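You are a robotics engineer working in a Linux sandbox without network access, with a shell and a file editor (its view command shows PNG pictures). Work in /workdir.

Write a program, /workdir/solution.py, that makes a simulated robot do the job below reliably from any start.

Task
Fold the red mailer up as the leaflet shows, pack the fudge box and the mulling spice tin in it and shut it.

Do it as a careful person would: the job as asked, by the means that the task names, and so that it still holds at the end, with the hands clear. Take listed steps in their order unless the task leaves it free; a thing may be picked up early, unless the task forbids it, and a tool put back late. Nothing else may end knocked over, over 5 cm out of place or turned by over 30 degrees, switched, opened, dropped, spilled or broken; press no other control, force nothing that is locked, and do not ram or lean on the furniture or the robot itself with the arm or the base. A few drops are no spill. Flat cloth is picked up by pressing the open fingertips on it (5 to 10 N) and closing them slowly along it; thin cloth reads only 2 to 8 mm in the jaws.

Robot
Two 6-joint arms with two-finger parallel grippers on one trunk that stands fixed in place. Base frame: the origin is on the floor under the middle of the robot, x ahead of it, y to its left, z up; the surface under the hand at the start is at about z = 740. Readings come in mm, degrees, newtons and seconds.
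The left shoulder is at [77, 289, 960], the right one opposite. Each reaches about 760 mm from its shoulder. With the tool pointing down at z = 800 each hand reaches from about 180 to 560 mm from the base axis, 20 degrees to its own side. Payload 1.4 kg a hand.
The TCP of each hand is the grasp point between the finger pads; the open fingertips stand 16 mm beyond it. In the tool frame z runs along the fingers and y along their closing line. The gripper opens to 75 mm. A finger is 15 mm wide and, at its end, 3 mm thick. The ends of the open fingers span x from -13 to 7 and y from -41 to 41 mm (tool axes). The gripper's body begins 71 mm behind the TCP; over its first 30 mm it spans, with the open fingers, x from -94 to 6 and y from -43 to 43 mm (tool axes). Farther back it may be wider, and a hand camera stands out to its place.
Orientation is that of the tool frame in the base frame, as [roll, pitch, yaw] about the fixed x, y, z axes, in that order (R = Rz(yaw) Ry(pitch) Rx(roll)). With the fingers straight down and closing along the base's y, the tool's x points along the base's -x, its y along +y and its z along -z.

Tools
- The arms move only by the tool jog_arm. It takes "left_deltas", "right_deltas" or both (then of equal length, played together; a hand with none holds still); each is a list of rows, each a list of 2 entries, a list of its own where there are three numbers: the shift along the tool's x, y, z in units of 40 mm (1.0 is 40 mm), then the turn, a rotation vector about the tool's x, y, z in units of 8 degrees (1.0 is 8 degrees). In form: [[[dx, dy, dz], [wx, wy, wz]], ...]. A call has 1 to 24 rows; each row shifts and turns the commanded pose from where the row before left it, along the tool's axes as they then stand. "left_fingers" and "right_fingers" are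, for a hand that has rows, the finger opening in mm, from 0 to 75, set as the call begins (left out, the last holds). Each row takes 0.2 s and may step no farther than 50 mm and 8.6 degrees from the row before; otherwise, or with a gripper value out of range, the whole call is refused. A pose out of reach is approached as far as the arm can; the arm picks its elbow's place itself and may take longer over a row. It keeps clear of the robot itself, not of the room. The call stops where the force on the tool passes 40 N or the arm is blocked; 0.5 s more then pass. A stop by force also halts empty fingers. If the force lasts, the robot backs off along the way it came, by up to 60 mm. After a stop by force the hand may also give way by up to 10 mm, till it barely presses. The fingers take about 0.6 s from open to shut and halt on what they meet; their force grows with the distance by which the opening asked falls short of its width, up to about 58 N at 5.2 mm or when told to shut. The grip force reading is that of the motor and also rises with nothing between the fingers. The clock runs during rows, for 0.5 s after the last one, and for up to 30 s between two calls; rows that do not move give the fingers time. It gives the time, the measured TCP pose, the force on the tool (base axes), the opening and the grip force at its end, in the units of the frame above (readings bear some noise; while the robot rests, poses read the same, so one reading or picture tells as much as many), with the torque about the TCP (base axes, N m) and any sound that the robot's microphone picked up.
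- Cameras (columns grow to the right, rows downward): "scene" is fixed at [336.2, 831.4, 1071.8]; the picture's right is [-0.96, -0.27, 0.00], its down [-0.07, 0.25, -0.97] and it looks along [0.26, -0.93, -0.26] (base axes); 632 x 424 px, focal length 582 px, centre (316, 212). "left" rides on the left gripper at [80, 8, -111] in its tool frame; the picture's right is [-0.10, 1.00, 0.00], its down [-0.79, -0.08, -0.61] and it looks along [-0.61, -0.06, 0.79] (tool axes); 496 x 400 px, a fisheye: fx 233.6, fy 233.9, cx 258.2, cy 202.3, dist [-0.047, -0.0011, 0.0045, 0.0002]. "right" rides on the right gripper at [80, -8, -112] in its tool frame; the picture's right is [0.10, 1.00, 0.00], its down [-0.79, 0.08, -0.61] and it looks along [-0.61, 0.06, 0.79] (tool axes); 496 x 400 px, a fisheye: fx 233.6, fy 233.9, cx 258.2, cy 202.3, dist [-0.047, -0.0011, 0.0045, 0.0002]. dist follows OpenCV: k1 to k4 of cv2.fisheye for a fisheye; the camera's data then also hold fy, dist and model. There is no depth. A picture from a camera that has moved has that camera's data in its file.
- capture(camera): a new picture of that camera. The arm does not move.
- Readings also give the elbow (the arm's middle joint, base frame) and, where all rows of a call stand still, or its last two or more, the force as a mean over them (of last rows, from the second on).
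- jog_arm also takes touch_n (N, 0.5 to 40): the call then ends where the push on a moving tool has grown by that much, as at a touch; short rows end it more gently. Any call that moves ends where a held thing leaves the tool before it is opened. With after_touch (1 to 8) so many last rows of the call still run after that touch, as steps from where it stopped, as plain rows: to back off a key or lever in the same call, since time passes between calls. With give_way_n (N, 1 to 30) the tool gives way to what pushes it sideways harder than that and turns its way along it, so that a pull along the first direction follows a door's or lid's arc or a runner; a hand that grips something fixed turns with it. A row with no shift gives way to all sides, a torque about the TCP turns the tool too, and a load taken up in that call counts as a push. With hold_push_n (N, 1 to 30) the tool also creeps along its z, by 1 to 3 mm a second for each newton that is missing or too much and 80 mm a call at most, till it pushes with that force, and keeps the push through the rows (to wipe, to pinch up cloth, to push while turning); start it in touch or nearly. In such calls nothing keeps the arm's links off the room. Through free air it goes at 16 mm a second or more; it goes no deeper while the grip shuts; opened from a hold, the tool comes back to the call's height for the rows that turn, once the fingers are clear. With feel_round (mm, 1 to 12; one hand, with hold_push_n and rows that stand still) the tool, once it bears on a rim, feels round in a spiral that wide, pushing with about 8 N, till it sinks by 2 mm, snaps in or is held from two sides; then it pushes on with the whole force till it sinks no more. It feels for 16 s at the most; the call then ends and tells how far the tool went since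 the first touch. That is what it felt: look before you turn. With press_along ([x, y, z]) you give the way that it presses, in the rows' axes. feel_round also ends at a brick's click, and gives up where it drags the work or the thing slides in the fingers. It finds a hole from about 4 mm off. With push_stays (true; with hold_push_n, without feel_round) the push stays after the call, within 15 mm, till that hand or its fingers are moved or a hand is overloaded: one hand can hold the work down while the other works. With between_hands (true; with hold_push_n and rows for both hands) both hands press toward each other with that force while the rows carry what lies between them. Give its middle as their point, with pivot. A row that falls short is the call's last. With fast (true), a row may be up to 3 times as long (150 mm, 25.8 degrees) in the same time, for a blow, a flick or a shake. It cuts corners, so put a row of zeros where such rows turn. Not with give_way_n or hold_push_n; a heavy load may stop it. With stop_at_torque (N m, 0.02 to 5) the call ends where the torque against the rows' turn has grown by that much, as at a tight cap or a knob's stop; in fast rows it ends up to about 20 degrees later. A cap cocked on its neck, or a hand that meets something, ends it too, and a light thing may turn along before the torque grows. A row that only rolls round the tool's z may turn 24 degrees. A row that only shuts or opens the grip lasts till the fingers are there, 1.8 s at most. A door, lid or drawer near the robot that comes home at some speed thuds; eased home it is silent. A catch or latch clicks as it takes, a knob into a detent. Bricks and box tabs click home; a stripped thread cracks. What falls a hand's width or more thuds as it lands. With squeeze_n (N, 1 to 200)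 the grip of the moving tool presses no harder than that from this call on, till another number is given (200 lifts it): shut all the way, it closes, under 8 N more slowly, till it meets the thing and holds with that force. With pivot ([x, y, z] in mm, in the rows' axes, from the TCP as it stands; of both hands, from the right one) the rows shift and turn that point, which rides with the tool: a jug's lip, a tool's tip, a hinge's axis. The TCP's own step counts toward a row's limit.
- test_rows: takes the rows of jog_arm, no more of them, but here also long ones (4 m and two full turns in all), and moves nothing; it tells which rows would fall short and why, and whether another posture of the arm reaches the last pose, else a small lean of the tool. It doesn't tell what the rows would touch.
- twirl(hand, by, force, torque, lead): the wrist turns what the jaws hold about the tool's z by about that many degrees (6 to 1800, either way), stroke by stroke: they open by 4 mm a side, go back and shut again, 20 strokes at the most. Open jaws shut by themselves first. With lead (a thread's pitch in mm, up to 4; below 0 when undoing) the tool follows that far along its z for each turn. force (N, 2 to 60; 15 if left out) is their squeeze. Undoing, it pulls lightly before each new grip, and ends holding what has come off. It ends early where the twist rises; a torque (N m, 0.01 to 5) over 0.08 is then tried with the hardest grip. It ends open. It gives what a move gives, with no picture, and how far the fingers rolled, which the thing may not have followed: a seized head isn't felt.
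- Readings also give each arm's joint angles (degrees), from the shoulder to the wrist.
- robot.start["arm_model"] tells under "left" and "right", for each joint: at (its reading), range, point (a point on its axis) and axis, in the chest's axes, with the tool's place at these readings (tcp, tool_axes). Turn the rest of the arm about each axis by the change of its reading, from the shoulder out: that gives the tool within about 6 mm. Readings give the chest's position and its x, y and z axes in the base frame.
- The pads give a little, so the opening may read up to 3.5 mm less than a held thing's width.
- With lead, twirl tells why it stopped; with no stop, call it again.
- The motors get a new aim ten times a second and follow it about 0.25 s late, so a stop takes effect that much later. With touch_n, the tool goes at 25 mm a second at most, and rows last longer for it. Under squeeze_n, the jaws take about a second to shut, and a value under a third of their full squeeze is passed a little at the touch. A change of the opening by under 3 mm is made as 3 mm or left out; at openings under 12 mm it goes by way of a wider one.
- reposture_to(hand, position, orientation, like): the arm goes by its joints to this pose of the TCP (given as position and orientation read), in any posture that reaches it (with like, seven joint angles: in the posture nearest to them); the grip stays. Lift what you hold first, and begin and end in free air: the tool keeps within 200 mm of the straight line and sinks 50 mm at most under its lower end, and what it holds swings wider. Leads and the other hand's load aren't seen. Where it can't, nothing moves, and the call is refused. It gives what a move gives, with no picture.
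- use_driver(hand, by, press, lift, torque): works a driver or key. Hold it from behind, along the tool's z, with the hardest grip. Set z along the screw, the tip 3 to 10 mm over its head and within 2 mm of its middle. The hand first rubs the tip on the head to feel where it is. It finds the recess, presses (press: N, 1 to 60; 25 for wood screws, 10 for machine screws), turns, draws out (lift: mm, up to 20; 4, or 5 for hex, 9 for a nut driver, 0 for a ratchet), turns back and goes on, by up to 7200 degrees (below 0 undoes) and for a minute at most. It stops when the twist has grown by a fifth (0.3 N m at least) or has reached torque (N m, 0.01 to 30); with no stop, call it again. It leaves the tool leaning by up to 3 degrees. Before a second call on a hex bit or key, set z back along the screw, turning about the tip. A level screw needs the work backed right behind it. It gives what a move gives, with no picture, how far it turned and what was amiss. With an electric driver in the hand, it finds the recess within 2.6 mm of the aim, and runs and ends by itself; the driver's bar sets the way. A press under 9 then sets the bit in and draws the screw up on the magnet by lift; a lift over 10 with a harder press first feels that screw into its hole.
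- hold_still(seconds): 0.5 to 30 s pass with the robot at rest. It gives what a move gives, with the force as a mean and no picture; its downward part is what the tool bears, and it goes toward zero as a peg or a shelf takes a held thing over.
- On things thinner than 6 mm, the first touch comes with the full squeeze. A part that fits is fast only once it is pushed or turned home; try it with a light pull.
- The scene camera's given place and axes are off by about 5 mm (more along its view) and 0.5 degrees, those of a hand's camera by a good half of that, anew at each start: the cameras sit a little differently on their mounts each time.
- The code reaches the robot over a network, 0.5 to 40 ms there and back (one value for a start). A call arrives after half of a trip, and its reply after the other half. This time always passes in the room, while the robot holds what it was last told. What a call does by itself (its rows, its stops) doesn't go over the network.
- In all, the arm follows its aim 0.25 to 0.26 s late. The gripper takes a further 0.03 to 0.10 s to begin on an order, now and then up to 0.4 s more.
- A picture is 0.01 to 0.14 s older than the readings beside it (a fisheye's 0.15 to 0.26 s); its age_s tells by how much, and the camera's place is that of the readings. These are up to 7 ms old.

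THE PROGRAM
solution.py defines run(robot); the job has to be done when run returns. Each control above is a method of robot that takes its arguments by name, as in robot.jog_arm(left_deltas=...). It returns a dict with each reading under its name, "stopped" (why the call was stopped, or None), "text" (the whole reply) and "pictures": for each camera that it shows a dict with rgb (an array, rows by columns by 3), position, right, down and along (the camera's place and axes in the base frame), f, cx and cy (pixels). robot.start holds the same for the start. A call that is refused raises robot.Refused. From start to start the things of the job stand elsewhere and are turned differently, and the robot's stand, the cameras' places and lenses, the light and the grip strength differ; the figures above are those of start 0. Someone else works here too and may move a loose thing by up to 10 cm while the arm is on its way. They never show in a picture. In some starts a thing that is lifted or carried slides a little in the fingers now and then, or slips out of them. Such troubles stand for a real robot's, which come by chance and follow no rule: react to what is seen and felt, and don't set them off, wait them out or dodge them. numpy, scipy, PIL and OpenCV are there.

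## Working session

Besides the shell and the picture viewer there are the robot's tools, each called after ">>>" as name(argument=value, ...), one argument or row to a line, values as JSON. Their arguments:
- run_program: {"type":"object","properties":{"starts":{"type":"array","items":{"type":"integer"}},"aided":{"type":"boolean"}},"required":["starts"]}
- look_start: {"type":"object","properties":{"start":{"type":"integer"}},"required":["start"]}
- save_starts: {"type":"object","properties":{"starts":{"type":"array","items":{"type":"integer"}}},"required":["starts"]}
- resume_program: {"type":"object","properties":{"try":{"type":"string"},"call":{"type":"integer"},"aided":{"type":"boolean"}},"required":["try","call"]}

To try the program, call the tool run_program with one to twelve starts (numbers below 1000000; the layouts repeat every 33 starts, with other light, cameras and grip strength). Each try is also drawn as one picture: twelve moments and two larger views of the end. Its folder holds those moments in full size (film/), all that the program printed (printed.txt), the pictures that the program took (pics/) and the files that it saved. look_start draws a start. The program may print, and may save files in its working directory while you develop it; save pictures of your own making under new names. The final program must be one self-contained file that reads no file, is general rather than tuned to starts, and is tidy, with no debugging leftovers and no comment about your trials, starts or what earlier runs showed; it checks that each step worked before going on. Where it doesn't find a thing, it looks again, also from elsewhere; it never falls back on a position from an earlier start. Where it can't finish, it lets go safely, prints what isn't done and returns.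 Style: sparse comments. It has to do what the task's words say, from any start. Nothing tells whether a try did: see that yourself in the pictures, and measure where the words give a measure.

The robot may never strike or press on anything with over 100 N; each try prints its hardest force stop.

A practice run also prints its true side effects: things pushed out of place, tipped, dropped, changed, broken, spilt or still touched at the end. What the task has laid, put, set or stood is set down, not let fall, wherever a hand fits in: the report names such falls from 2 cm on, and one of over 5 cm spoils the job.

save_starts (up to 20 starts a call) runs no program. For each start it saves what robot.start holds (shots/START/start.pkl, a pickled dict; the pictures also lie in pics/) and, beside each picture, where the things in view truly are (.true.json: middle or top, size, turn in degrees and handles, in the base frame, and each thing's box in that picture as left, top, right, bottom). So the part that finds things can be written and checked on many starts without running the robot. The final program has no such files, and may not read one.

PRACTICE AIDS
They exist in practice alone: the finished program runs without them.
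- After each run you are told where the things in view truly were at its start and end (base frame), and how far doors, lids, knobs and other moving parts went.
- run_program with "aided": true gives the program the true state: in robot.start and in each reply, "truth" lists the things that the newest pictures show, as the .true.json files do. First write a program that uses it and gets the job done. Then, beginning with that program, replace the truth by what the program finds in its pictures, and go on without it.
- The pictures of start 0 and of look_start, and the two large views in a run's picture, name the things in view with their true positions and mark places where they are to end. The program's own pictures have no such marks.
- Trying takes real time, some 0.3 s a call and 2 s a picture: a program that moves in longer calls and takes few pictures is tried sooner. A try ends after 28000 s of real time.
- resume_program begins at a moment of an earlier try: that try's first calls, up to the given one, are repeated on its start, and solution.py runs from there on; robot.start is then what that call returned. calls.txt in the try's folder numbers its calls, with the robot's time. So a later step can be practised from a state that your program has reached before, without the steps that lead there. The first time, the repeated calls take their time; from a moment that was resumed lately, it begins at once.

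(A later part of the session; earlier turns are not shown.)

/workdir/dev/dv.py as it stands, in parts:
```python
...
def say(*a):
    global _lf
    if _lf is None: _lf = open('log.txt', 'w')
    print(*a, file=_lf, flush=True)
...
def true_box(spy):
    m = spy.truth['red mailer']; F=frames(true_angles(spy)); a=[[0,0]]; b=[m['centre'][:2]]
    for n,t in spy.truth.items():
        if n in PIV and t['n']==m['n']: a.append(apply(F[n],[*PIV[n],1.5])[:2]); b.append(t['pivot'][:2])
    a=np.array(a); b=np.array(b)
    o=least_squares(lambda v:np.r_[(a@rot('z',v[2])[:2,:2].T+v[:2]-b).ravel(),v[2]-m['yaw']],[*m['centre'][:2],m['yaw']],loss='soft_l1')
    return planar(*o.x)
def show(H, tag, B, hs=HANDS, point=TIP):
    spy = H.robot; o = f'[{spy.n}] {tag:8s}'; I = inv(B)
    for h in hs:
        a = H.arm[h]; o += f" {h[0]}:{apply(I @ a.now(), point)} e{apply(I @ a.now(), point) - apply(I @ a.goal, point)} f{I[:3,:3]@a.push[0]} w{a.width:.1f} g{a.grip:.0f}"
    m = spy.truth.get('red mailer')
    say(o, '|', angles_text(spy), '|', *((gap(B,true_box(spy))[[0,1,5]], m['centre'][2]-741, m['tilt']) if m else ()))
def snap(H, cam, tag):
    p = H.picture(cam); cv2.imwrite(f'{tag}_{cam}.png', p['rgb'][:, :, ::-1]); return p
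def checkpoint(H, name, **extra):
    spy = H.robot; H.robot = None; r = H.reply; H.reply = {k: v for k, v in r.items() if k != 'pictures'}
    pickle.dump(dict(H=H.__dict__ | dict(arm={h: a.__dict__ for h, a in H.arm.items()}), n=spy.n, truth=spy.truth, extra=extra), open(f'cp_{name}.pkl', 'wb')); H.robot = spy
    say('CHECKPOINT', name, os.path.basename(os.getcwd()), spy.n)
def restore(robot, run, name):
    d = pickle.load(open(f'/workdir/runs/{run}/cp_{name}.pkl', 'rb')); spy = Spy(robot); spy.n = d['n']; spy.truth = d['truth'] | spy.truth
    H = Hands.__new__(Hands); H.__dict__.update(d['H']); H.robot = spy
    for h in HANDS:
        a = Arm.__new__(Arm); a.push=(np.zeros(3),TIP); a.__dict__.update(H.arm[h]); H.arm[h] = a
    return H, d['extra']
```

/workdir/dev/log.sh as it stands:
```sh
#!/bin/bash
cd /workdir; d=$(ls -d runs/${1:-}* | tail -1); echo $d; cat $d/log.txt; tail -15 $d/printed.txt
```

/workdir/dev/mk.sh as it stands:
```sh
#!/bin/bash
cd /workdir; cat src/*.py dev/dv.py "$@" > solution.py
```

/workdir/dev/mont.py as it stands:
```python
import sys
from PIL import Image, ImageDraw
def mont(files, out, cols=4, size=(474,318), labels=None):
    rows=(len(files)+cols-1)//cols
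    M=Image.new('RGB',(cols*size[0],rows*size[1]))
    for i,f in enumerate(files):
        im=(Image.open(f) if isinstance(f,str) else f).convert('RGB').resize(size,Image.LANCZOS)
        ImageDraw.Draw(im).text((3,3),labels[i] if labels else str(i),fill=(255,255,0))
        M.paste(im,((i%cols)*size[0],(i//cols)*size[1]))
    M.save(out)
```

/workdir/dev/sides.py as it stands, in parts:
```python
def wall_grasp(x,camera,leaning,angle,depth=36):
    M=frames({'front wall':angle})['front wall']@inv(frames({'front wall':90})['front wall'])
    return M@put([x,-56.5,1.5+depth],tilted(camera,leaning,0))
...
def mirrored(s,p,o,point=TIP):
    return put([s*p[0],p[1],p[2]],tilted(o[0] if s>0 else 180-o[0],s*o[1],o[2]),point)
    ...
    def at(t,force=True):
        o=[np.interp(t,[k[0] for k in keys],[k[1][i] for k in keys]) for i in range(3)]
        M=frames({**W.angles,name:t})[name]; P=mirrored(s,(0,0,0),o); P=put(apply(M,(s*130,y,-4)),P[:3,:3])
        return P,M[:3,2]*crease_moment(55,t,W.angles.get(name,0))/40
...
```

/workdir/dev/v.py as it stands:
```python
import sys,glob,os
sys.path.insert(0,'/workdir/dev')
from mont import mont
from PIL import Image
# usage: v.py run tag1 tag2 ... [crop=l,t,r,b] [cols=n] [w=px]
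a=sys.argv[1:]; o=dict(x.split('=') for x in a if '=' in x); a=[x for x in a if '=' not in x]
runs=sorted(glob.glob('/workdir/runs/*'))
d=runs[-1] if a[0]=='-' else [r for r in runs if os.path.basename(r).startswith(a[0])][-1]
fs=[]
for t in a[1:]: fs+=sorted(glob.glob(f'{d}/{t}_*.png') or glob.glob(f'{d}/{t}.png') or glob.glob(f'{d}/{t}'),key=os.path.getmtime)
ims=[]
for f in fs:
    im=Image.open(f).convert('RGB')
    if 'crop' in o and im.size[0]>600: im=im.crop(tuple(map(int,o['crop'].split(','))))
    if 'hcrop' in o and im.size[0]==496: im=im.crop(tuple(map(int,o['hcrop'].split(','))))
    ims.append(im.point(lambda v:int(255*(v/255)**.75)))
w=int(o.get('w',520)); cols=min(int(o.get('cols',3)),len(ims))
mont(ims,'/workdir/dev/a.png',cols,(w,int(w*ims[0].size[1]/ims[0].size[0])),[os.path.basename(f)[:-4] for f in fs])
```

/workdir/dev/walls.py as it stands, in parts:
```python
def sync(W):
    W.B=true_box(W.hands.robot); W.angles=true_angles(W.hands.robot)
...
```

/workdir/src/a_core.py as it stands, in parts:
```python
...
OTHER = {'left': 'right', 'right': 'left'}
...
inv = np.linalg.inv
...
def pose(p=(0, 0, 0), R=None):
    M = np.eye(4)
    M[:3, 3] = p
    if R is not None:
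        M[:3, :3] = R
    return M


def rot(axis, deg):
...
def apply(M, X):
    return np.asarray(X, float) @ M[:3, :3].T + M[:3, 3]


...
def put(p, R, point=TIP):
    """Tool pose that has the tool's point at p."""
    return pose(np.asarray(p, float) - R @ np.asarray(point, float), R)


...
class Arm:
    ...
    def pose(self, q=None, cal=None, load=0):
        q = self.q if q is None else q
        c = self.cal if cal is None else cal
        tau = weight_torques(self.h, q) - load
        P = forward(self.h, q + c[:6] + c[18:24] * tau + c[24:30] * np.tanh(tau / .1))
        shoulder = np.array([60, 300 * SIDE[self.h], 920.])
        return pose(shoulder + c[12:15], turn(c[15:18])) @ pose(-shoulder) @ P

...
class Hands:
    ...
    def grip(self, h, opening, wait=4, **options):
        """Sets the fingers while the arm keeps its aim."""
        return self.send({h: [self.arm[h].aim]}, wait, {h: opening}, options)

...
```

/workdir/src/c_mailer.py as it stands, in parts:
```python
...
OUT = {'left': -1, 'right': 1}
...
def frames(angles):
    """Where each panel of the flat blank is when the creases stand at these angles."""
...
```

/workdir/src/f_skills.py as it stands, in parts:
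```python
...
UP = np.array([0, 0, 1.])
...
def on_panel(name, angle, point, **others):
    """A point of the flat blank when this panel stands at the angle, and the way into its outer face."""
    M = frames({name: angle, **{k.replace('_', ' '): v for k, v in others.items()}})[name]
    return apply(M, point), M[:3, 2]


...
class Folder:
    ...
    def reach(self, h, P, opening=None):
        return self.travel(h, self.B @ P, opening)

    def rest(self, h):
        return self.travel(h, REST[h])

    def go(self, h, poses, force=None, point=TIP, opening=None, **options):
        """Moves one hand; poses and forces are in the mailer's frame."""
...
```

```bash
cd /workdir; dev/log.sh | cut -c1-250
```

```text
runs/032_start2
[142] took     r:[ 22.5 -62.2  39.7] e[2.5 1.8 2.9] f[0. 0. 0.] w2.7 g30 | B=80 F=78 lbe=-4 lfe=-1 L=-1 rbe=-4 rfe=-1 ri=1 rt=1 | [ 0.1 -0.9  0.5] 1.0 0
[147] carried  r:[ 20.1 -62.   38.3] e[0.1 0.7 1.3] f[0. 0. 0.] w2.7 g30 | B=73 F=80 lbe=-4 lfe=-1 L=-1 rbe=-4 rfe=-1 ri=1 rt=1 | [-0.1  0.9  0.5] 1.0 0
[158] took     l:[-38.4 -63.4  37.5] e[1.6 0.6 0.7] f[0. 0. 0.] w2.7 g29 | B=73 F=78 lbe=-4 lfe=-1 L=-1 rbe=-4 rfe=-1 ri=1? rt=1? | [-0.5 -0.6  0.5] 0.0 0
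[163] carried  l:[-38.3 -56.8  39.1] e[1.7 2.9 1.8] f[0. 0. 0.] w2.7 g29 | B=72 F=84 lbe=-4 lfe=-1 L=-1 rbe=-4 rfe=-1 ri=1? rt=1? | [-1.   4.2  1.1] 0.0 0
CHECKPOINT away 032_start2 164
[166] ready    l:[-37.7 -61.1  39. ] e[2.6 1.9 1.7] f[ 0.  0. -6.] w2.7 g29 r:[124.6  75.5   8.7] e[-2.4 -2.1 -4.8] f[0. 0. 0.] w0.0 g44 | B=72 F=84 lbe=-4 lfe=-1 L=-1? rbe=-4 rfe=-1 ri=1 rt=1 | [-0.  -0.1 -0.1] 1.0 0
[167] e15      r:[129.9  56.6  17.1] e[-0.1 -0.8 -3. ] f[-0.2 -0.6  0.2] w0.0 g44 | B=72 F=86 lbe=-4 lfe=-1 L=-1? rbe=15 rfe=-1 ri=1 rt=1 | [-0.  -0.8 -0. ] 3.0 2
[168] e40      r:[125.2  41.9  22.6] e[ 1.   0.2 -2.8] f[-0.7 -0.8  0.3] w0.0 g44 | B=72 F=86 lbe=-4 lfe=-1 L=-1? rbe=37 rfe=-1 ri=1 rt=1 | [ 0.  -0.9 -0.2] 2.0 2
[169] e65      r:[111.   27.7  29. ] e[-0.9 -2.2 -0.2] f[-1.4 -0.6  0.2] w0.0 g44 | B=72 F=84 lbe=-4 lfe=-1 L=-1? rbe=68 rfe=-1 ri=1 rt=1 | [-0.  -0.5 -0.1] 1.0 0
[170] e85      r:[97.1 22.5 31.3] e[-1.8 -2.3  0.3] f[-1.9 -0.2  0.1] w0.0 g44 | B=72 F=84 lbe=-4 lfe=-1 L=-1? rbe=88 rfe=-1 ri=1 rt=1 | [-0.  -0.5 -0.1] 1.0 0
[171] e105     r:[80.3 24.  34.2] e[-4.7 -0.1  3.1] f[-2.2  0.6 -0.2] w0.0 g44 | B=72 F=84 lbe=-4? lfe=-1 L=-1 rbe=111 rfe=-1 ri=1 rt=1 | [-0.  -0.5 -0.1] 1.0 0
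[172] e125     r:[66.5 31.  34.2] e[-5.   2.9  4.3] f[-2.1  1.4 -0.5] w0.0 g44 | B=70 F=84 lbe=-4? lfe=-1 L=-1 rbe=130 rfe=-1 ri=1 rt=1 | [-0.  -0.5 -0.1] 1.0 0
[173] e142     r:[53.3 46.2 36. ] e[-8.6 11.5  8.3] f[-1.8  2.2 -0.7] w0.0 g45 | B=67 F=84 lbe=-4 lfe=-1 L=-1 rbe=152 rfe=-1 ri=1? rt=1 | [ 0.  -0.5 -0.1] 0.0 0
[174] e157     r:[51.6 54.3 30.9] e[-3.8 11.8  5.8] f[-1.3  2.8 -0.9] w0.0 g45 | B=63 F=84 lbe=-4 lfe=-1 L=-1 rbe=164 rfe=-1 ri=1? rt=1 | [ 0.  -0.5 -0.1] 0.0 0
[176] insist   l:[-37.8 -61.5  38.8] e[2.5 1.5 1.5] f[ 0.  0. -6.] w2.7 g29 r:[55.4 42.5 24.5] e[ 0.  -0.1 -0.6] f[-0.2  0.4 -0.1] w0.0 g44 | B=63 F=84 lbe=-4? lfe=-1 L=-1 rbe=151 rfe=-1 ri=1 rt=1 | [ 0.  -0.4 -0.1] 0.0 0
[178] done     l:[-37.8 -61.5  38.8] e[2.5 1.5 1.5] f[ 0.  0. -6.] w2.7 g29 r:[65.6 28.5 76. ] e[  7.1  -9.6 -10.5] f[0. 0. 0.] w0.0 g44 | B=63 F=84 lbe=-4 lfe=-1 L=-1 rbe=86 rfe=-1 ri=1? rt=1 | [ 0.  -0.5 -0.1] 1.0 0
[180] ready    l:[-37.8 -61.1  38.8] e[2.3 1.6 1.4] f[ 0.  0. -6.] w2.7 g30 r:[128.3 -72.7  35.7] e[0.5 1.6 0.9] f[0. 0. 0.] w0.0 g44 | B=63 F=84 lbe=-4 lfe=-1 L=-1? rbe=86 rfe=5 ri=1 rt=1 | [-0.  -0.1 -0. ] 0.0 0
[181] e15      r:[126.6 -57.7  37.4] e[-3.5 -2.5  0.5] f[-0.2  0.6  0.1] w0.0 g44 | B=63 F=84 lbe=-4 lfe=-1 L=-1? rbe=86 rfe=24 ri=1 rt=1 | [-0.  -0.1 -0. ] 0.0 0
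[182] e40      r:[120.8 -41.3  38.2] e[-3.4 -2.4 -0.4] f[-0.7  0.8  0.1] w0.0 g44 | B=63 F=84 lbe=-4 lfe=-1 L=-1? rbe=86 rfe=45 ri=1 rt=1 | [-0. -0.  0.] 0.0 0
[183] e65      r:[107.7 -27.7  38.6] e[-4.2 -1.2 -1.4] f[-1.4  0.6  0.1] w0.0 g45 | B=63 F=84 lbe=-4 lfe=-1 L=-1? rbe=86 rfe=67 ri=1 rt=1 | [-0.   0.1  0.1] 1.0 0
[184] e85      r:[ 92.5 -21.3  41.8] e[-6.5 -0.1  1.2] f[-1.9  0.2  0. ] w0.0 g44 | B=63 F=84 lbe=-4 lfe=-1 L=-1? rbe=86 rfe=88 ri=1 rt=1 | [-0.   0.1  0.1] 1.0 0
[185] e105     r:[ 80.5 -24.5  40.3] e[-4.4 -4.1 -0.3] f[-2.2 -0.6 -0.1] w0.0 g45 | B=63 F=84 lbe=-4 lfe=-1 L=-1? rbe=86 rfe=112 ri=1 rt=1 | [-0. -0.  0.] 1.0 0
[186] e125     r:[ 66.7 -32.   38.7] e[-4.8 -7.4 -1.5] f[-2.1 -1.5 -0.2] w0.0 g44 | B=63 F=84 lbe=-4 lfe=-1 L=-1? rbe=86 rfe=141 ri=1 rt=1 | [-0. -0.  0.] 1.0 0
[187] e142     r:[ 57.1 -42.1  37.9] e[ -4.8 -10.6  -1.5] f[-1.8 -2.3 -0.2] w0.0 g44 | B=63 F=84 lbe=-4 lfe=-1 L=-1? rbe=86 rfe=164 ri=1 rt=1 | [-0.  0.  0.] 1.0 0
[188] e157     r:[ 53.4 -46.2  37. ] e[-1.9 -6.5 -1.5] f[-1.3 -2.9 -0.3] w0.0 g44 | B=63 F=84 lbe=-4 lfe=-1 L=-1? rbe=86 rfe=172 ri=1 rt=1 | [-0.  -0.1 -0.1] 1.0 0
[190] insist   l:[-38.  -61.3  38.8] e[2.1 1.3 1.5] f[ 0.  0. -6.] w2.7 g30 r:[ 52.8 -39.8  39.5] e[-2.5 -0.1  1. ] f[-0.5 -1.3 -0.1] w0.0 g44 | B=63 F=84 lbe=-4 lfe=-1 L=-1? rbe=86 rfe=164 ri=1 rt=1 | [-0.  -0.1 -0.1] 1.0 0
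[192] done     l:[-38.  -61.3  38.8] e[2.1 1.3 1.5] f[ 0.  0. -6.] w2.7 g30 r:[ 58.6 -35.5  98.5] e[ 0.1 -0.4 -0.5] f[0. 0. 0.] w0.0 g45 | B=63 F=84 lbe=-4 lfe=-1 L=-1 rbe=86 rfe=94 ri=1? rt=1 | [-0.  -0.1 -0.1] 1.0 0
CHECKPOINT rears 032_start2 192
```

```bash
cd /workdir
cat > dev/e11.py <<'EOF'
def run(robot):
    H,x=restore(robot,'032_start2','rears'); spy=H.robot; W=Folder(H,true_box(spy)); sync(W)
    W.rest('right')
    F=lambda:round(spy.truth['front wall']['now'],1); Bk=lambda:round(spy.truth['back wall']['now'],1)
    for t in (84,92,72,62,72,82,92,50,92):
        a=F(); W.go('left',wall_grasp(-40,180,35,a)); H.grip('left',0,wait=5,squeeze_n=30)
        W.go('left',[wall_grasp(-40,180,35,u) for u in np.linspace(a,t,4)],force=-8*UP,step=5,spin=4); p=F()
        W.go('left',wall_grasp(-40,180,35,t)); H.grip('left',50,squeeze_n=200); r=F(); spy.hold_still(seconds=3); say(t,'held',p,'rest',r,F(),Bk()); sync(W)
EOF
dev/mk.sh dev/flat.py dev/walls.py dev/sides.py dev/e11.py
```

```text
(no output)
```

>>> resume_program(
  try="032_start2",
  call=192,
  aided=true,
)

```text
start 2: the program ran to its end; ended at 429 s after 55 calls; force stops 0; side effects: none; picture: runs/033_start2/film.png
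truly, at the start (base frame, mm): red mailer middle [394.0, 55.0, 741.0], turned -88.0 degrees; fudge box middle [485.0, 322.0, 749.0], turned 28.0 degrees; red mailer inside top [398.0, 55.0, 743.0], turned -88.0 degrees; mulling spice tin middle [320.0, -296.0, 749.0], turned -126.0 degrees; red mailer right front ear middle [312.0, -63.0, 741.0], turned to -0.0 degrees (shut 90.0, open 0.0); red mailer right inner wall middle [402.0, -139.0, 741.0], turned to 0.0 degrees (shut 90.0, open 0.0); red mailer right wall top middle [401.0, -105.0, 741.0], turned to 0.0 degrees (shut 90.0, open 0.0); red mailer right outer wall middle [399.0, -70.0, 741.0], turned to -0.0 degrees (shut 90.0, open 0.0); red mailer front wall middle [306.0, 51.0, 741.0], turned to 0.0 degrees (shut 90.0, open 0.0); red mailer right back ear middle [485.0, -56.0, 741.0], turned to 0.0 degrees (shut 90.0, open 0.0); red mailer back wall middle [482.0, 59.0, 741.0], turned to -0.0 degrees (shut 90.0, open 0.0); red mailer right lid wing middle [573.0, -43.0, 741.0], turned to 0.0 degrees (shut 90.0, open 0.0); red mailer left front ear middle [303.0, 166.0, 741.0], turned to -0.0 degrees (shut 90.0, open 0.0); red mailer left outer wall middle [389.0, 180.0, 741.0], turned to -0.0 degrees (shut 90.0, open 0.0); red mailer lid middle [568.0, 62.0, 741.0], turned to -0.0 degrees (shut 90.0, open 0.0); red mailer left inner wall middle [386.0, 249.0, 741.0], turned to 0.0 degrees (shut 90.0, open 0.0)
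truly, at the end (base frame, mm): red mailer middle [437.0, 8.0, 741.0], turned -81.0 degrees; fudge box middle [399.0, 430.0, 749.0], turned 1.0 degrees; red mailer inside top [441.0, 8.0, 743.0], turned -81.0 degrees; mulling spice tin middle [404.0, -431.0, 749.0], turned -179.0 degrees; red mailer front wall middle [375.0, -2.0, 772.0], turned to 78.2 degrees (shut 90.0, open 0.0); red mailer left front ear middle [357.0, 112.0, 771.0], turned to -0.7 degrees (shut 90.0, open 0.0); red mailer left outer wall middle [418.0, 131.0, 742.0], turned to 0.3 degrees (shut 90.0, open 0.0); red mailer back wall middle [505.0, 18.0, 770.0], turned to 66.0 degrees (shut 90.0, open 0.0); red mailer left wall top middle [413.0, 166.0, 742.0], turned to -0.1 degrees (shut 90.0, open 0.0); red mailer right front ear middle [413.0, -85.0, 776.0], turned to 93.5 degrees (shut 90.0, open 0.0); red mailer left back ear middle [489.0, 132.0, 768.0], turned to -4.0 degrees (shut 90.0, open 0.0); red mailer left inner wall middle [407.0, 200.0, 742.0], turned to -0.0 degrees (shut 90.0, open 0.0); red mailer right back ear middle [496.0, -76.0, 779.0], turned to 85.5 degrees (shut 90.0, open 0.0); red mailer lid middle [541.0, 24.0, 849.0], turned to -1.0 degrees (shut 90.0, open 0.0); red mailer left lid wing middle [525.0, 128.0, 849.0], turned to -0.0 degrees (shut 90.0, open 0.0); red mailer right outer wall middle [456.0, -116.0, 742.0], turned to 0.0 degrees (shut 90.0, open 0.0)
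truly, parts that move: red mailer right front ear turns from 90 (shut) to 0 (open) degrees: -0 at the start, -0 to 93.5 on the way, 93.5 at the end; red mailer right inner wall turns from 90 (shut) to 0 (open) degrees: 0 at the start, 0 to 0.9 on the way, 0.9 at the end; red mailer right wall top turns from 90 (shut) to 0 (open) degrees: 0 at the start, 0 to 0.9 on the way, 0.7 at the end; red mailer right outer wall turns from 90 (shut) to 0 (open) degrees: -0 at the start, -0 to 0.4 on the way, 0 at the end; red mailer front wall turns from 90 (shut) to 0 (open) degrees: 0 at the start, 0 to 92.2 on the way, 78.2 at the end; red mailer right back ear turns from 90 (shut) to 0 (open) degrees: 0 at the start, -4 to 163.8 on the way, 85.5 at the end; red mailer back wall turns from 90 (shut) to 0 (open) degrees: -0 at the start, -0 to 81.2 on the way, 66 at the end; red mailer right lid wing turns from 90 (shut) to 0 (open) degrees: 0 at the start, 0 to 0 on the way, 0 at the end
```

```bash
cd /workdir; dev/log.sh | cut -c1-250
```

```text
runs/033_start2
84 held 83.1 rest 78.2 78.2 63.3
92 held 92.2 rest 78.2 78.2 64.3
72 held 71.8 rest 71.8 71.8 64.5
62 held 61.8 rest 61.7 61.7 64.8
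72 held 71.4 rest 71.7 71.7 65.1
82 held 81.4 rest 78.2 78.2 65.2
92 held 91.5 rest 78.2 78.2 65.5
50 held 49.5 rest 61.5 61.5 65.7
92 held 91.8 rest 78.2 78.2 66.0
```

```bash
cd /workdir
cat >> dev/sides.py <<'EOF'
def fold_side(W,side):
    H=W.hands; s=OUT[side]; o=OTHER[side]; G=wall_grasp(*W.held,87)
    edge=pose([-s*93.3,0,0]); tip=lambda a:edge@pose(R=rot('y',-s*a))@inv(edge)@G
    W.reach(side,mirrored(s,(255,-10,25),(-90,-60,9)),0)
    W.go(o,[tip(a) for a in (3,6,9)],step=8,spin=3); show(H,'tilted',W.B)
    W.go(side,[mirrored(s,(235,-10,12),(-90,-60,9)),mirrored(s,(203,-10,12),(-90,-60,9))],step=20)
    W.go(o,[tip(a) for a in (6,3,0)],step=8,spin=3); W.go(o,G,force=-9*UP); show(H,'under',W.B); snap(H,'scene','under')
    for (a,b,c),r,w,ori,F in (((15,3,3),42,0,(-90,-62,9),.7),((30,8,8),42,0,(-90,-65,10),1),((48,17,16),42,0,(-90,-60,13),1.3),((65,28,26),42,0,(-90,-50,18),1.6),((78,37,34),40,25,(-90,-40,22),2),((88,45,42),38,52,(-90,-32,25),2.5)):
        M=frames({side+' outer wall':a,side+' wall top':b,side+' inner wall':c})[side+' inner wall']
        pt=(0,s*(w/2+1.5*(w>0)),16); P=put(apply(M,(s*(163.1+r),-10,-2)),mirrored(s,(0,0,0),ori)[:3,:3],pt)
        W.go(side,P,force=F*M[:3,2],point=pt,opening=w,step=12,wait=2); show(H,'s%d'%a,W.B,[side],pt)
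    snap(H,'scene','fork'); snap(H,side,'fork')
    for z,w,tx,F in ((38,50,-22,2),(30,44,-12,2.5),(24,32,-5,2),(20,20,0,0)):
        pt=(0,-s*w/2,16); W.go(side,mirrored(s,(95,-10,z),(-90,tx,25),pt),force=-F*UP,point=pt,opening=w,step=6,wait=3); show(H,'z%d'%z,W.B,[side],pt)
    W.go(side,mirrored(s,(90,-10,20),(-90,0,25)),wait=0); H.grip(side,0,wait=8,squeeze_n=25); show(H,'pinch',W.B); snap(H,'scene','pinch')
    H.grip(side,30,squeeze_n=200); show(H,'open',W.B); W.go(side,W.at(side)@pose([0,0,-70])); show(H,'away',W.B); snap(H,side,'side')
EOF
cat > dev/e12.py <<'EOF'
def run(robot):
    H,x=restore(robot,'032_start2','rears'); spy=H.robot; W=Folder(H,true_box(spy)); sync(W); W.held=(-40,180,35)
    fold_side(W,'right'); sync(W)
    checkpoint(H,'rside',B=W.B)
EOF
dev/mk.sh dev/flat.py dev/walls.py dev/sides.py dev/e12.py
```

```text
(no output)
```

>>> resume_program(
  try="032_start2",
  call=192,
  aided=true,
)

```text
start 2: the program ran to its end; ended at 341 s after 24 calls; force stops 0; side effects: gift box front is still touched; gift box right inner is still touched; picture: runs/034_start2/film.png
truly, at the start (base frame, mm): red mailer middle [394.0, 55.0, 741.0], turned -88.0 degrees; fudge box middle [485.0, 322.0, 749.0], turned 28.0 degrees; red mailer inside top [398.0, 55.0, 743.0], turned -88.0 degrees; mulling spice tin middle [320.0, -296.0, 749.0], turned -126.0 degrees; red mailer right front ear middle [312.0, -63.0, 741.0], turned to -0.0 degrees (shut 90.0, open 0.0); red mailer right inner wall middle [402.0, -139.0, 741.0], turned to 0.0 degrees (shut 90.0, open 0.0); red mailer right wall top middle [401.0, -105.0, 741.0], turned to 0.0 degrees (shut 90.0, open 0.0); red mailer right outer wall middle [399.0, -70.0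, 741.0], turned to -0.0 degrees (shut 90.0, open 0.0); red mailer front wall middle [306.0, 51.0, 741.0], turned to 0.0 degrees (shut 90.0, open 0.0); red mailer right back ear middle [485.0, -56.0, 741.0], turned to 0.0 degrees (shut 90.0, open 0.0); red mailer back wall middle [482.0, 59.0, 741.0], turned to -0.0 degrees (shut 90.0, open 0.0); red mailer right lid wing middle [573.0, -43.0, 741.0], turned to 0.0 degrees (shut 90.0, open 0.0); red mailer left front ear middle [303.0, 166.0, 741.0], turned to -0.0 degrees (shut 90.0, open 0.0); red mailer left outer wall middle [389.0, 180.0, 741.0], turned to -0.0 degrees (shut 90.0, open 0.0); red mailer lid middle [568.0, 62.0, 741.0], turned to -0.0 degrees (shut 90.0, open 0.0); red mailer left inner wall middle [386.0, 249.0, 741.0], turned to 0.0 degrees (shut 90.0, open 0.0)
truly, at the end (base frame, mm): red mailer middle [433.0, 0.0, 750.0], turned -89.0 degrees; fudge box middle [399.0, 430.0, 749.0], turned 1.0 degrees; red mailer inside top [437.0, 0.0, 751.0], turned -89.0 degrees; mulling spice tin middle [404.0, -431.0, 749.0], turned -179.0 degrees; red mailer right inner wall middle [434.0, -87.0, 829.0], turned to 67.9 degrees (shut 90.0, open 0.0); red mailer front wall middle [375.0, 2.0, 781.0], turned to 86.3 degrees (shut 90.0, open 0.0); red mailer right wall top middle [434.0, -117.0, 817.0], turned to 30.6 degrees (shut 90.0, open 0.0); red mailer right front ear middle [400.0, -86.0, 787.0], turned to 93.6 degrees (shut 90.0, open 0.0); red mailer left front ear middle [373.0, 116.0, 772.0], turned to -0.6 degrees (shut 90.0, open 0.0); red mailer right outer wall middle [434.0, -105.0, 785.0], turned to 62.7 degrees (shut 90.0, open 0.0); red mailer right back ear middle [481.0, -88.0,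 793.0], turned to 85.9 degrees (shut 90.0, open 0.0); red mailer left outer wall middle [432.0, 125.0, 743.0], turned to 2.5 degrees (shut 90.0, open 0.0); red mailer left wall top middle [431.0, 160.0, 742.0], turned to 1.3 degrees (shut 90.0, open 0.0); red mailer back wall middle [503.0, 3.0, 778.0], turned to 65.0 degrees (shut 90.0, open 0.0); red mailer right lid wing middle [542.0, -97.0, 863.0], turned to 0.0 degrees (shut 90.0, open 0.0); red mailer left back ear middle [503.0, 117.0, 768.0], turned to -4.0 degrees (shut 90.0, open 0.0)
truly, parts that move: red mailer right front ear turns from 90 (shut) to 0 (open) degrees: -0 at the start, -0 to 109 on the way, 93.6 at the end; red mailer right inner wall turns from 90 (shut) to 0 (open) degrees: 0 at the start, 0 to 113.3 on the way, 67.9 at the end; red mailer right wall top turns from 90 (shut) to 0 (open) degrees: 0 at the start, 0 to 65.5 on the way, 30.6 at the end; red mailer right outer wall turns from 90 (shut) to 0 (open) degrees: -0 at the start, -0 to 90.9 on the way, 62.7 at the end; red mailer front wall turns from 90 (shut) to 0 (open) degrees: 0 at the start, 0 to 87.4 on the way, 86.3 at the end; red mailer right back ear turns from 90 (shut) to 0 (open) degrees: 0 at the start, 0 to 100.1 on the way, 85.9 at the end; red mailer back wall turns from 90 (shut) to 0 (open) degrees: -0 at the start, -0 to 65 on the way, 65 at the end; red mailer right lid wing turns from 90 (shut) to 0 (open) degrees: 0 at the start, 0 to 0 on the way, 0 at the end
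```

```bash
cd /workdir; dev/log.sh | cut -c1-290
```

```text
runs/034_start2
[194] tilted   l:[-43.  -57.3  49.6] e[3.5 1.1 4.2] f[0. 0. 0.] w2.7 g29 r:[256.1 -10.8  22.4] e[ 1.1 -0.8 -2.6] f[0. 0. 0.] w0.0 g44 | B=63 F=86 lbe=-4 li=1 lo=3 lt=3 L=-1? rbe=86 rfe=94 ri=1 rt=1 | [-2.   1.3  0.2] 15.0 6
[197] under    l:[-42.9 -57.6  39.4] e[-2.9  0.8  2. ] f[ 0.  0. -9.] w2.7 g29 r:[202.9 -10.    9.3] e[-0.1  0.  -2.7] f[0. 0. 0.] w0.0 g45 | B=64 F=87 lbe=-4 li=1 lo=1 lt=1 L=-1? rbe=86 rfe=94 ri=3 ro=5 rt=3 | [-9.   1.3  1.2] 1.0 0
[199] s15      r:[201.   -9.4  31. ] e[-0.1  0.6 -0.7] f[-0.3 -0.   0.7] w0.0 g44 | B=64 F=87 lbe=-4 li=1 lo=1 lt=1 L=-1? rbe=86 rfe=94 ri=5 ro=11 rt=6 | [-9.   1.3  1.2] 1.0 0
[200] s30      r:[184.7  -8.9  63.8] e[-0.2  1.1 -1.1] f[-0.7 -0.   0.7] w0.0 g45 | B=64 F=87 lbe=-4 li=1 lo=1 lt=1 L=-1? rbe=86 rfe=94 ri=9 ro=23 rt=10 | [-9.   1.3  1.2] 1.0 0
[201] s48      r:[147.1 -10.   95.7] e[-1.2 -0.   0.3] f[-1.3  0.   0.2] w0.0 g45 | B=64 F=87 lbe=-4 li=1? lo=1 lt=1 L=-1? rbe=86 rfe=94 ri=8 ro=50 rt=8 | [-9.   1.3  1.2] 1.0 0
[202] s65      r:[102.1 -10.9 102.5] e[-0.2 -0.9 -1.3] f[-1.4  0.  -0.8] w0.0 g44 | B=64 F=87 lbe=-4 li=1? lo=1 lt=1 L=-1? rbe=86 rfe=94 ri=6 ro=77 rt=6 | [-8.9  1.3  1.2] 1.0 0
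[203] s78      r:[78.9 -9.3 88.2] e[ 7.9  0.7 -4.7] f[-1.  -0.  -1.7] w24.8 g0 | B=64 F=87 lbe=-4 li=1? lo=1 lt=1 L=-1? rbe=91 rfe=94 ri=7 ro=90 rt=11 | [-9.   1.2  1.2] 1.0 0
[204] s88      r:[ 58.1 -10.3  76.2] e[ 4.8 -0.3 -0.1] f[-0.2 -0.  -2.5] w51.8 g0 | B=64 F=87 lbe=-4 li=1? lo=1 lt=1 L=-1? rbe=100 rfe=96 ri=12 ro=91 rt=66 | [-9.   1.3  1.2] 0.0 0
[207] z38      r:[93.8 -2.6 47.8] e[-1.2  7.4  9.8] f[ 0.  0. -2.] w48.9 g0 | B=64 F=87 lbe=-4 li=1? lo=1 lt=1 L=-1? rbe=100 rfe=109 ri=44 ro=91 rt=56 | [-9.   1.3  1.2] 0.0 0
[208] z30      r:[85.4 -0.9 40.6] e[-9.6  9.1 10.6] f[ 0.   0.  -2.5] w44.0 g1 | B=64 F=87 lbe=-4 li=1? lo=1 lt=1 L=-1? rbe=95 rfe=99 ri=80 ro=91 rt=42 | [-9.   1.3  1.2] 0.0 0
   ! 209 ['stopped in row 5 (right hand): the held thing left the tool; the commanded pose is now the measured one']
[209] z24      r:[85.2  0.1 42.7] e[0. 0. 0.] f[0. 0. 0.] w32.9 g6 | B=64 F=87 lbe=-4 li=1? lo=1 lt=1 L=-1? rbe=89 rfe=94 ri=104 ro=89 rt=32 | [-8.9  2.1  1.3] 1.0 0
[210] z20      r:[81.7 -0.3 41.6] e[-13.3   9.7  21.6] f[0. 0. 0.] w25.7 g51 | B=64 F=87 lbe=-4 li=1? lo=1 lt=1 L=-1? rbe=90 rfe=94 ri=113 ro=90 rt=31 | [-9.2  2.2  1.3] 0.0 0
[212] pinch    l:[-42.5 -55.3  41.8] e[-2.5  3.1  4.4] f[ 0.  0. -9.] w2.7 g30 r:[73.9  0.6 42.5] e[-16.1  10.6  22.5] f[0. 0. 0.] w26.7 g28 | B=64 F=87 lbe=-4 li=1? lo=1 lt=1 L=-1? rbe=90 rfe=94 ri=110 ro=90 rt=32 | [-9.3  2.2  1.3] 0.0 0
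[214] open     l:[-42.4 -55.2  41.9] e[-2.4  3.1  4.5] f[ 0.  0. -9.] w2.7 g30 r:[71.5  4.5 40.6] e[-18.5  14.5  20.6] f[0. 0. 0.] w32.1 g23 | B=64 F=87 lbe=-4 li=1? lo=1 lt=1 L=-1? rbe=89 rfe=94 ri=110 ro=89 rt=29 | [-9.3  2.5  1.4] 0.0 0
   ! 215 ['stopped in row 4 (right hand): the held thing left the tool; the commanded pose is now the measured one']
[215] away     l:[-38.9 -56.7  47.2] e[1.1 1.7 9.8] f[ 0.  0. -9.] w2.7 g30 r:[ 77.9 -32.5  99.7] e[0. 0. 0.] f[0. 0. 0.] w29.7 g0 | B=65 F=86 lbe=-4 li=1? lo=2 lt=1 L=-1? rbe=86 rfe=94 ri=68 ro=63 rt=31 | [-0.4 -0.7 -0.3] 9.0 4
CHECKPOINT rside 034_start2 216
```

```bash
cd /workdir; python3 dev/v.py - fork pinch side cols=2 w=640; ls runs/034_start2/film
```

```text
00_307s.png
01_307s.png
02_317s.png
03_317s.png
04_317s.png
05_327s.png
06_327s.png
07_337s.png
08_337s.png
09_337s.png
10_341s.png
11_341s.png
```

View /workdir/dev/a.png

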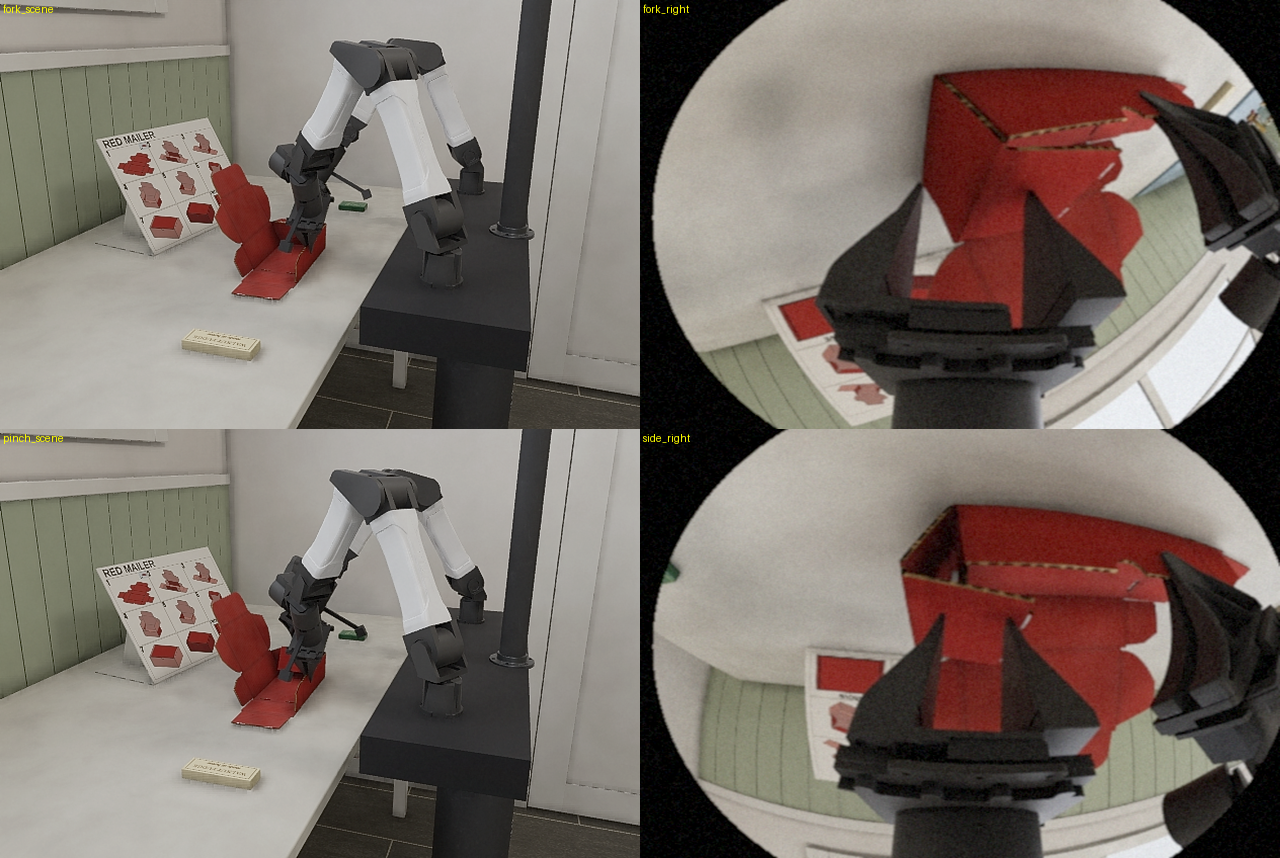

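```bash
cd /workdir; cat >> dev/sides.py <<'EOF'
def right_back_wall(W,side):
    H=W.hands; s=OUT[side]; o=(-86,-63,3); at=lambda x,t,off:mirrored(s,on_panel('back wall',t,(x,56.5+26,-off))[0],o)
    t=W.angles['back wall']
    W.reach(side,at(150,t-10,14),0); W.go(side,at(80,t-10,14)); W.go(side,at(80,94,5),force=[0,-4,0],step=8); show(H,'upright',W.B,[side])
    W.go(side,[at(80,70,14),at(160,70,14)]); show(H,'off',W.B,[side])
EOF
cat > dev/e12.py <<'EOF'
def run(robot):
    H,x=restore(robot,'032_start2','rears'); spy=H.robot; W=Folder(H,true_box(spy)); sync(W); W.held=(-40,180,35)
    H.grip('left',0,squeeze_n=50)
    right_back_wall(W,'right'); sync(W)
    fold_side(W,'right'); sync(W)
    checkpoint(H,'rside',B=W.B)
EOF
sed -i 's/for a in (3,6,9)\]/for a in (3,5,7)]/; s/for a in (6,3,0)\]/for a in (5,3,0)]/; s/W.go(o,G,force=-9\*UP); show(H,.under.,W.B);/W.go(o,G,force=-9*UP); show(H,"under",W.B); sync(W);/' dev/sides.py
dev/mk.sh dev/flat.py dev/walls.py dev/sides.py dev/e12.py
```

```text
(no output)
```

>>> resume_program(
  try="032_start2",
  call=192,
  aided=true,
)

```text
start 2: the program ran to its end; ended at 350 s after 29 calls; force stops 0; side effects: gift box front is still touched; picture: runs/035_start2/film.png
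truly, at the start (base frame, mm): red mailer middle [394.0, 55.0, 741.0], turned -88.0 degrees; fudge box middle [485.0, 322.0, 749.0], turned 28.0 degrees; red mailer inside top [398.0, 55.0, 743.0], turned -88.0 degrees; mulling spice tin middle [320.0, -296.0, 749.0], turned -126.0 degrees; red mailer right front ear middle [312.0, -63.0, 741.0], turned to -0.0 degrees (shut 90.0, open 0.0); red mailer right inner wall middle [402.0, -139.0, 741.0], turned to 0.0 degrees (shut 90.0, open 0.0); red mailer right wall top middle [401.0, -105.0, 741.0], turned to 0.0 degrees (shut 90.0, open 0.0); red mailer right outer wall middle [399.0, -70.0, 741.0], turned to -0.0 degrees (shut 90.0, open 0.0); red mailer front wall middle [306.0, 51.0, 741.0], turned to 0.0 degrees (shut 90.0, open 0.0); red mailer right back ear middle [485.0, -56.0, 741.0], turned to 0.0 degrees (shut 90.0, open 0.0); red mailer back wall middle [482.0, 59.0, 741.0], turned to -0.0 degrees (shut 90.0, open 0.0); red mailer right lid wing middle [573.0, -43.0, 741.0], turned to 0.0 degrees (shut 90.0, open 0.0); red mailer left front ear middle [303.0, 166.0, 741.0], turned to -0.0 degrees (shut 90.0, open 0.0); red mailer left outer wall middle [389.0, 180.0, 741.0], turned to -0.0 degrees (shut 90.0, open 0.0); red mailer lid middle [568.0, 62.0, 741.0], turned to -0.0 degrees (shut 90.0, open 0.0); red mailer left inner wall middle [386.0, 249.0, 741.0], turned to 0.0 degrees (shut 90.0, open 0.0)
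truly, at the end (base frame, mm): red mailer middle [433.0, 9.0, 742.0], turned -89.0 degrees; fudge box middle [399.0, 430.0, 749.0], turned 1.0 degrees; red mailer inside top [437.0, 9.0, 743.0], turned -89.0 degrees; mulling spice tin middle [404.0, -431.0, 749.0], turned -179.0 degrees; red mailer front wall middle [375.0, 7.0, 773.0], turned to 87.2 degrees (shut 90.0, open 0.0); red mailer right inner wall middle [436.0, -96.0, 811.0], turned to 61.1 degrees (shut 90.0, open 0.0); red mailer right front ear middle [402.0, -82.0, 773.0], turned to 89.5 degrees (shut 90.0, open 0.0); red mailer left front ear middle [372.0, 122.0, 772.0], turned to -0.6 degrees (shut 90.0, open 0.0); red mailer right wall top middle [436.0, -124.0, 794.0], turned to 41.9 degrees (shut 90.0, open 0.0); red mailer right outer wall middle [436.0, -105.0, 766.0], turned to 51.2 degrees (shut 90.0, open 0.0); red mailer right back ear middle [472.0, -82.0, 775.0], turned to 85.8 degrees (shut 90.0, open 0.0); red mailer left outer wall middle [430.0, 134.0, 742.0], turned to 0.6 degrees (shut 90.0, open 0.0); red mailer right lid wing middle [511.0, -95.0, 858.0], turned to 0.0 degrees (shut 90.0, open 0.0); red mailer back wall middle [495.0, 10.0, 773.0], turned to 81.3 degrees (shut 90.0, open 0.0); red mailer left wall top middle [430.0, 168.0, 742.0], turned to 1.2 degrees (shut 90.0, open 0.0); red mailer left back ear middle [493.0, 125.0, 771.0], turned to -4.0 degrees (shut 90.0, open 0.0)
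truly, parts that move: red mailer right front ear turns from 90 (shut) to 0 (open) degrees: -0 at the start, -0 to 94 on the way, 89.5 at the end; red mailer right inner wall turns from 90 (shut) to 0 (open) degrees: 0 at the start, 0 to 111 on the way, 61.1 at the end; red mailer right wall top turns from 90 (shut) to 0 (open) degrees: 0 at the start, 0 to 76.6 on the way, 41.9 at the end; red mailer right outer wall turns from 90 (shut) to 0 (open) degrees: -0 at the start, -0 to 90.5 on the way, 51.2 at the end; red mailer front wall turns from 90 (shut) to 0 (open) degrees: 0 at the start, 0 to 87.2 on the way, 87.2 at the end; red mailer right back ear turns from 90 (shut) to 0 (open) degrees: 0 at the start, 0 to 94.9 on the way, 85.8 at the end; red mailer back wall turns from 90 (shut) to 0 (open) degrees: -0 at the start, -0 to 92.4 on the way, 81.3 at the end; red mailer right lid wing turns from 90 (shut) to 0 (open) degrees: 0 at the start, 0 to 0 on the way, 0 at the end
```

```bash
cd /workdir; dev/log.sh | cut -c1-290
```

```text
runs/035_start2
[196] upright  r:[80.2 60.8 27. ] e[ 0.2 -0.4 -0.9] f[ 0. -4.  0.] w0.0 g44 | B=92 F=87 lbe=-4 lfe=-1 lo=1 L=-1 rbe=86 rfe=94 ri=1 ro=1 rt=1 | [ 0.8 -2.8 -0.9] 3.0 3
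[197] off      r:[161.6  80.6  20.1] e[ 1.6  0.6 -0.6] f[0. 0. 0.] w0.0 g45 | B=82 F=84 lbe=-4 lfe=-1 L=-1? rbe=86 rfe=94 ri=1 rt=1 | [ 0.8 -1.7 -0.9] 1.0 0
[199] tilted   l:[-44.1 -57.1  47.6] e[0.9 1.3 4. ] f[0. 0. 0.] w2.4 g57 r:[254.7  -9.8  25.7] e[-0.3  0.2  0.7] f[0. 0. 0.] w0.0 g45 | B=81 F=86 lbe=-4 lfe=-1 lo=3 lt=3 L=-1 rbe=86? rfe=94 ri=1 rt=1 | [-3.4  1.   0.4] 13.0 6
[202] under    l:[-42.5 -57.8  39.6] e[-2.5  0.6  2.1] f[ 0.  0. -9.] w2.4 g58 r:[203.7  -7.8  11.1] e[ 0.7  2.2 -0.9] f[0. 0. 0.] w0.0 g45 | B=80 F=87 lbe=-4 lt=1 L=-1 rbe=86 rfe=94 ri=3 ro=5 rt=4 | [-8.7  1.4  1.2] 1.0 0
[204] s15      r:[203.4 -11.7  31. ] e[ 2.3 -1.7 -0.7] f[-0.3  0.   0.7] w0.0 g44 | B=80 F=87 lbe=-4 lt=1 L=-1 rbe=86 rfe=94 ri=6 ro=11 rt=7 | [0. 0. 0.] 1.0 0
[205] s30      r:[185.5  -8.9  63.6] e[ 0.6  1.1 -1.4] f[-0.7 -0.   0.7] w0.0 g44 | B=80 F=87 lbe=-4 lt=1 L=-1? rbe=86 rfe=94 ri=8 ro=27 rt=9 | [-0.1  0.   0. ] 1.0 0
[206] s48      r:[147.6  -9.5  94.3] e[-0.7  0.5 -1.1] f[-1.3 -0.   0.2] w0.0 g44 | B=80 F=87 lbe=-4 lt=1 L=-1? rbe=86 rfe=94 ri=7 ro=54 rt=8 | [-0.1 -0.  -0. ] 1.0 0
[207] s65      r:[101.6 -10.6 101.1] e[-0.7 -0.6 -2.7] f[-1.4 -0.  -0.8] w0.0 g44 | B=80 F=87 lbe=-4 lt=1 L=-1? rbe=88 rfe=94 ri=5 ro=82 rt=6 | [-0.  0.  0.] 1.0 0
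[208] s78      r:[ 78.1 -10.5  90.4] e[ 7.  -0.5 -2.4] f[-1.   0.  -1.7] w24.8 g0 | B=80 F=87 lbe=-4? lt=1 L=-1 rbe=91 rfe=94 ri=12 ro=90 rt=25 | [ 0.  -0.1 -0. ] 0.0 0
[209] s88      r:[ 60.7 -11.2  74.3] e[ 7.4 -1.2 -1.9] f[-0.2  0.  -2.5] w51.8 g0 | B=80 F=87 lbe=-4? lt=1 L=-1 rbe=91 rfe=94 ri=35 ro=90 rt=54 | [ 0. -0.  0.] 0.0 0
[212] z38      r:[93.9 -7.7 41.8] e[-1.1  2.3  3.8] f[ 0.  0. -2.] w48.9 g1 | B=81 F=87 lbe=-4? lt=1 L=-1 rbe=94 rfe=94 ri=34 ro=90 rt=72 | [0.  0.1 0. ] 0.0 0
[213] z30      r:[93.7 -8.5 33.4] e[-1.3  1.5  3.4] f[ 0.   0.  -2.5] w44.0 g1 | B=82 F=87 lbe=-4? lt=1 L=-1 rbe=95 rfe=94 ri=52 ro=90 rt=77 | [-0.  0.  0.] 0.0 0
[214] z24      r:[93.6 -8.8 28.5] e[-1.4  1.2  4.5] f[ 0.  0. -2.] w32.1 g1 | B=82 F=87 lbe=-4 lt=1 L=-1? rbe=92 rfe=94 ri=74 ro=90 rt=75 | [-0.  -0.1  0. ] 0.0 0
[215] z20      r:[94.3 -8.3 26.7] e[-0.7  1.7  6.7] f[0. 0. 0.] w18.9 g2 | B=82 F=87 lbe=-4 lt=1 L=-1? rbe=90 rfe=91 ri=92 ro=89 rt=75 | [ 0.  -0.1  0. ] 0.0 0
[217] pinch    l:[-35.1 -58.2  39.5] e[-2.5  0.9  2.1] f[ 0.  0. -9.] w2.4 g58 r:[90.1 -7.5 24.4] e[0.1 2.5 4.4] f[0. 0. 0.] w8.6 g35 | B=82 F=87 lbe=-4 lt=1 L=-1? rbe=90 rfe=90 ri=111 ro=90 rt=69 | [-0.   0.1  0.1] 0.0 0
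[219] open     l:[-35.1 -58.3  39.5] e[-2.5  0.8  2.1] f[ 0.  0. -9.] w2.4 g58 r:[87.2 -7.8 22.4] e[-2.8  2.2  2.4] f[0. 0. 0.] w29.7 g0 | B=82 F=87 lbe=-4 lt=1 L=-1? rbe=89 rfe=90 ri=98 ro=89 rt=66 | [0.2 0.1 0.1] 1.0 0
[220] away     l:[-35.  -58.3  39.5] e[-2.4  0.8  2.1] f[ 0.  0. -9.] w2.4 g58 r:[ 90.  -37.6  87.5] e[1.8 0.1 1.8] f[0. 0. 0.] w29.7 g0 | B=81 F=87 lbe=-4 lt=1 L=-1? rbe=86 rfe=90 ri=61 ro=51 rt=42 | [0.3 0.1 0. ] 1.0 0
CHECKPOINT rside 035_start2 221
```

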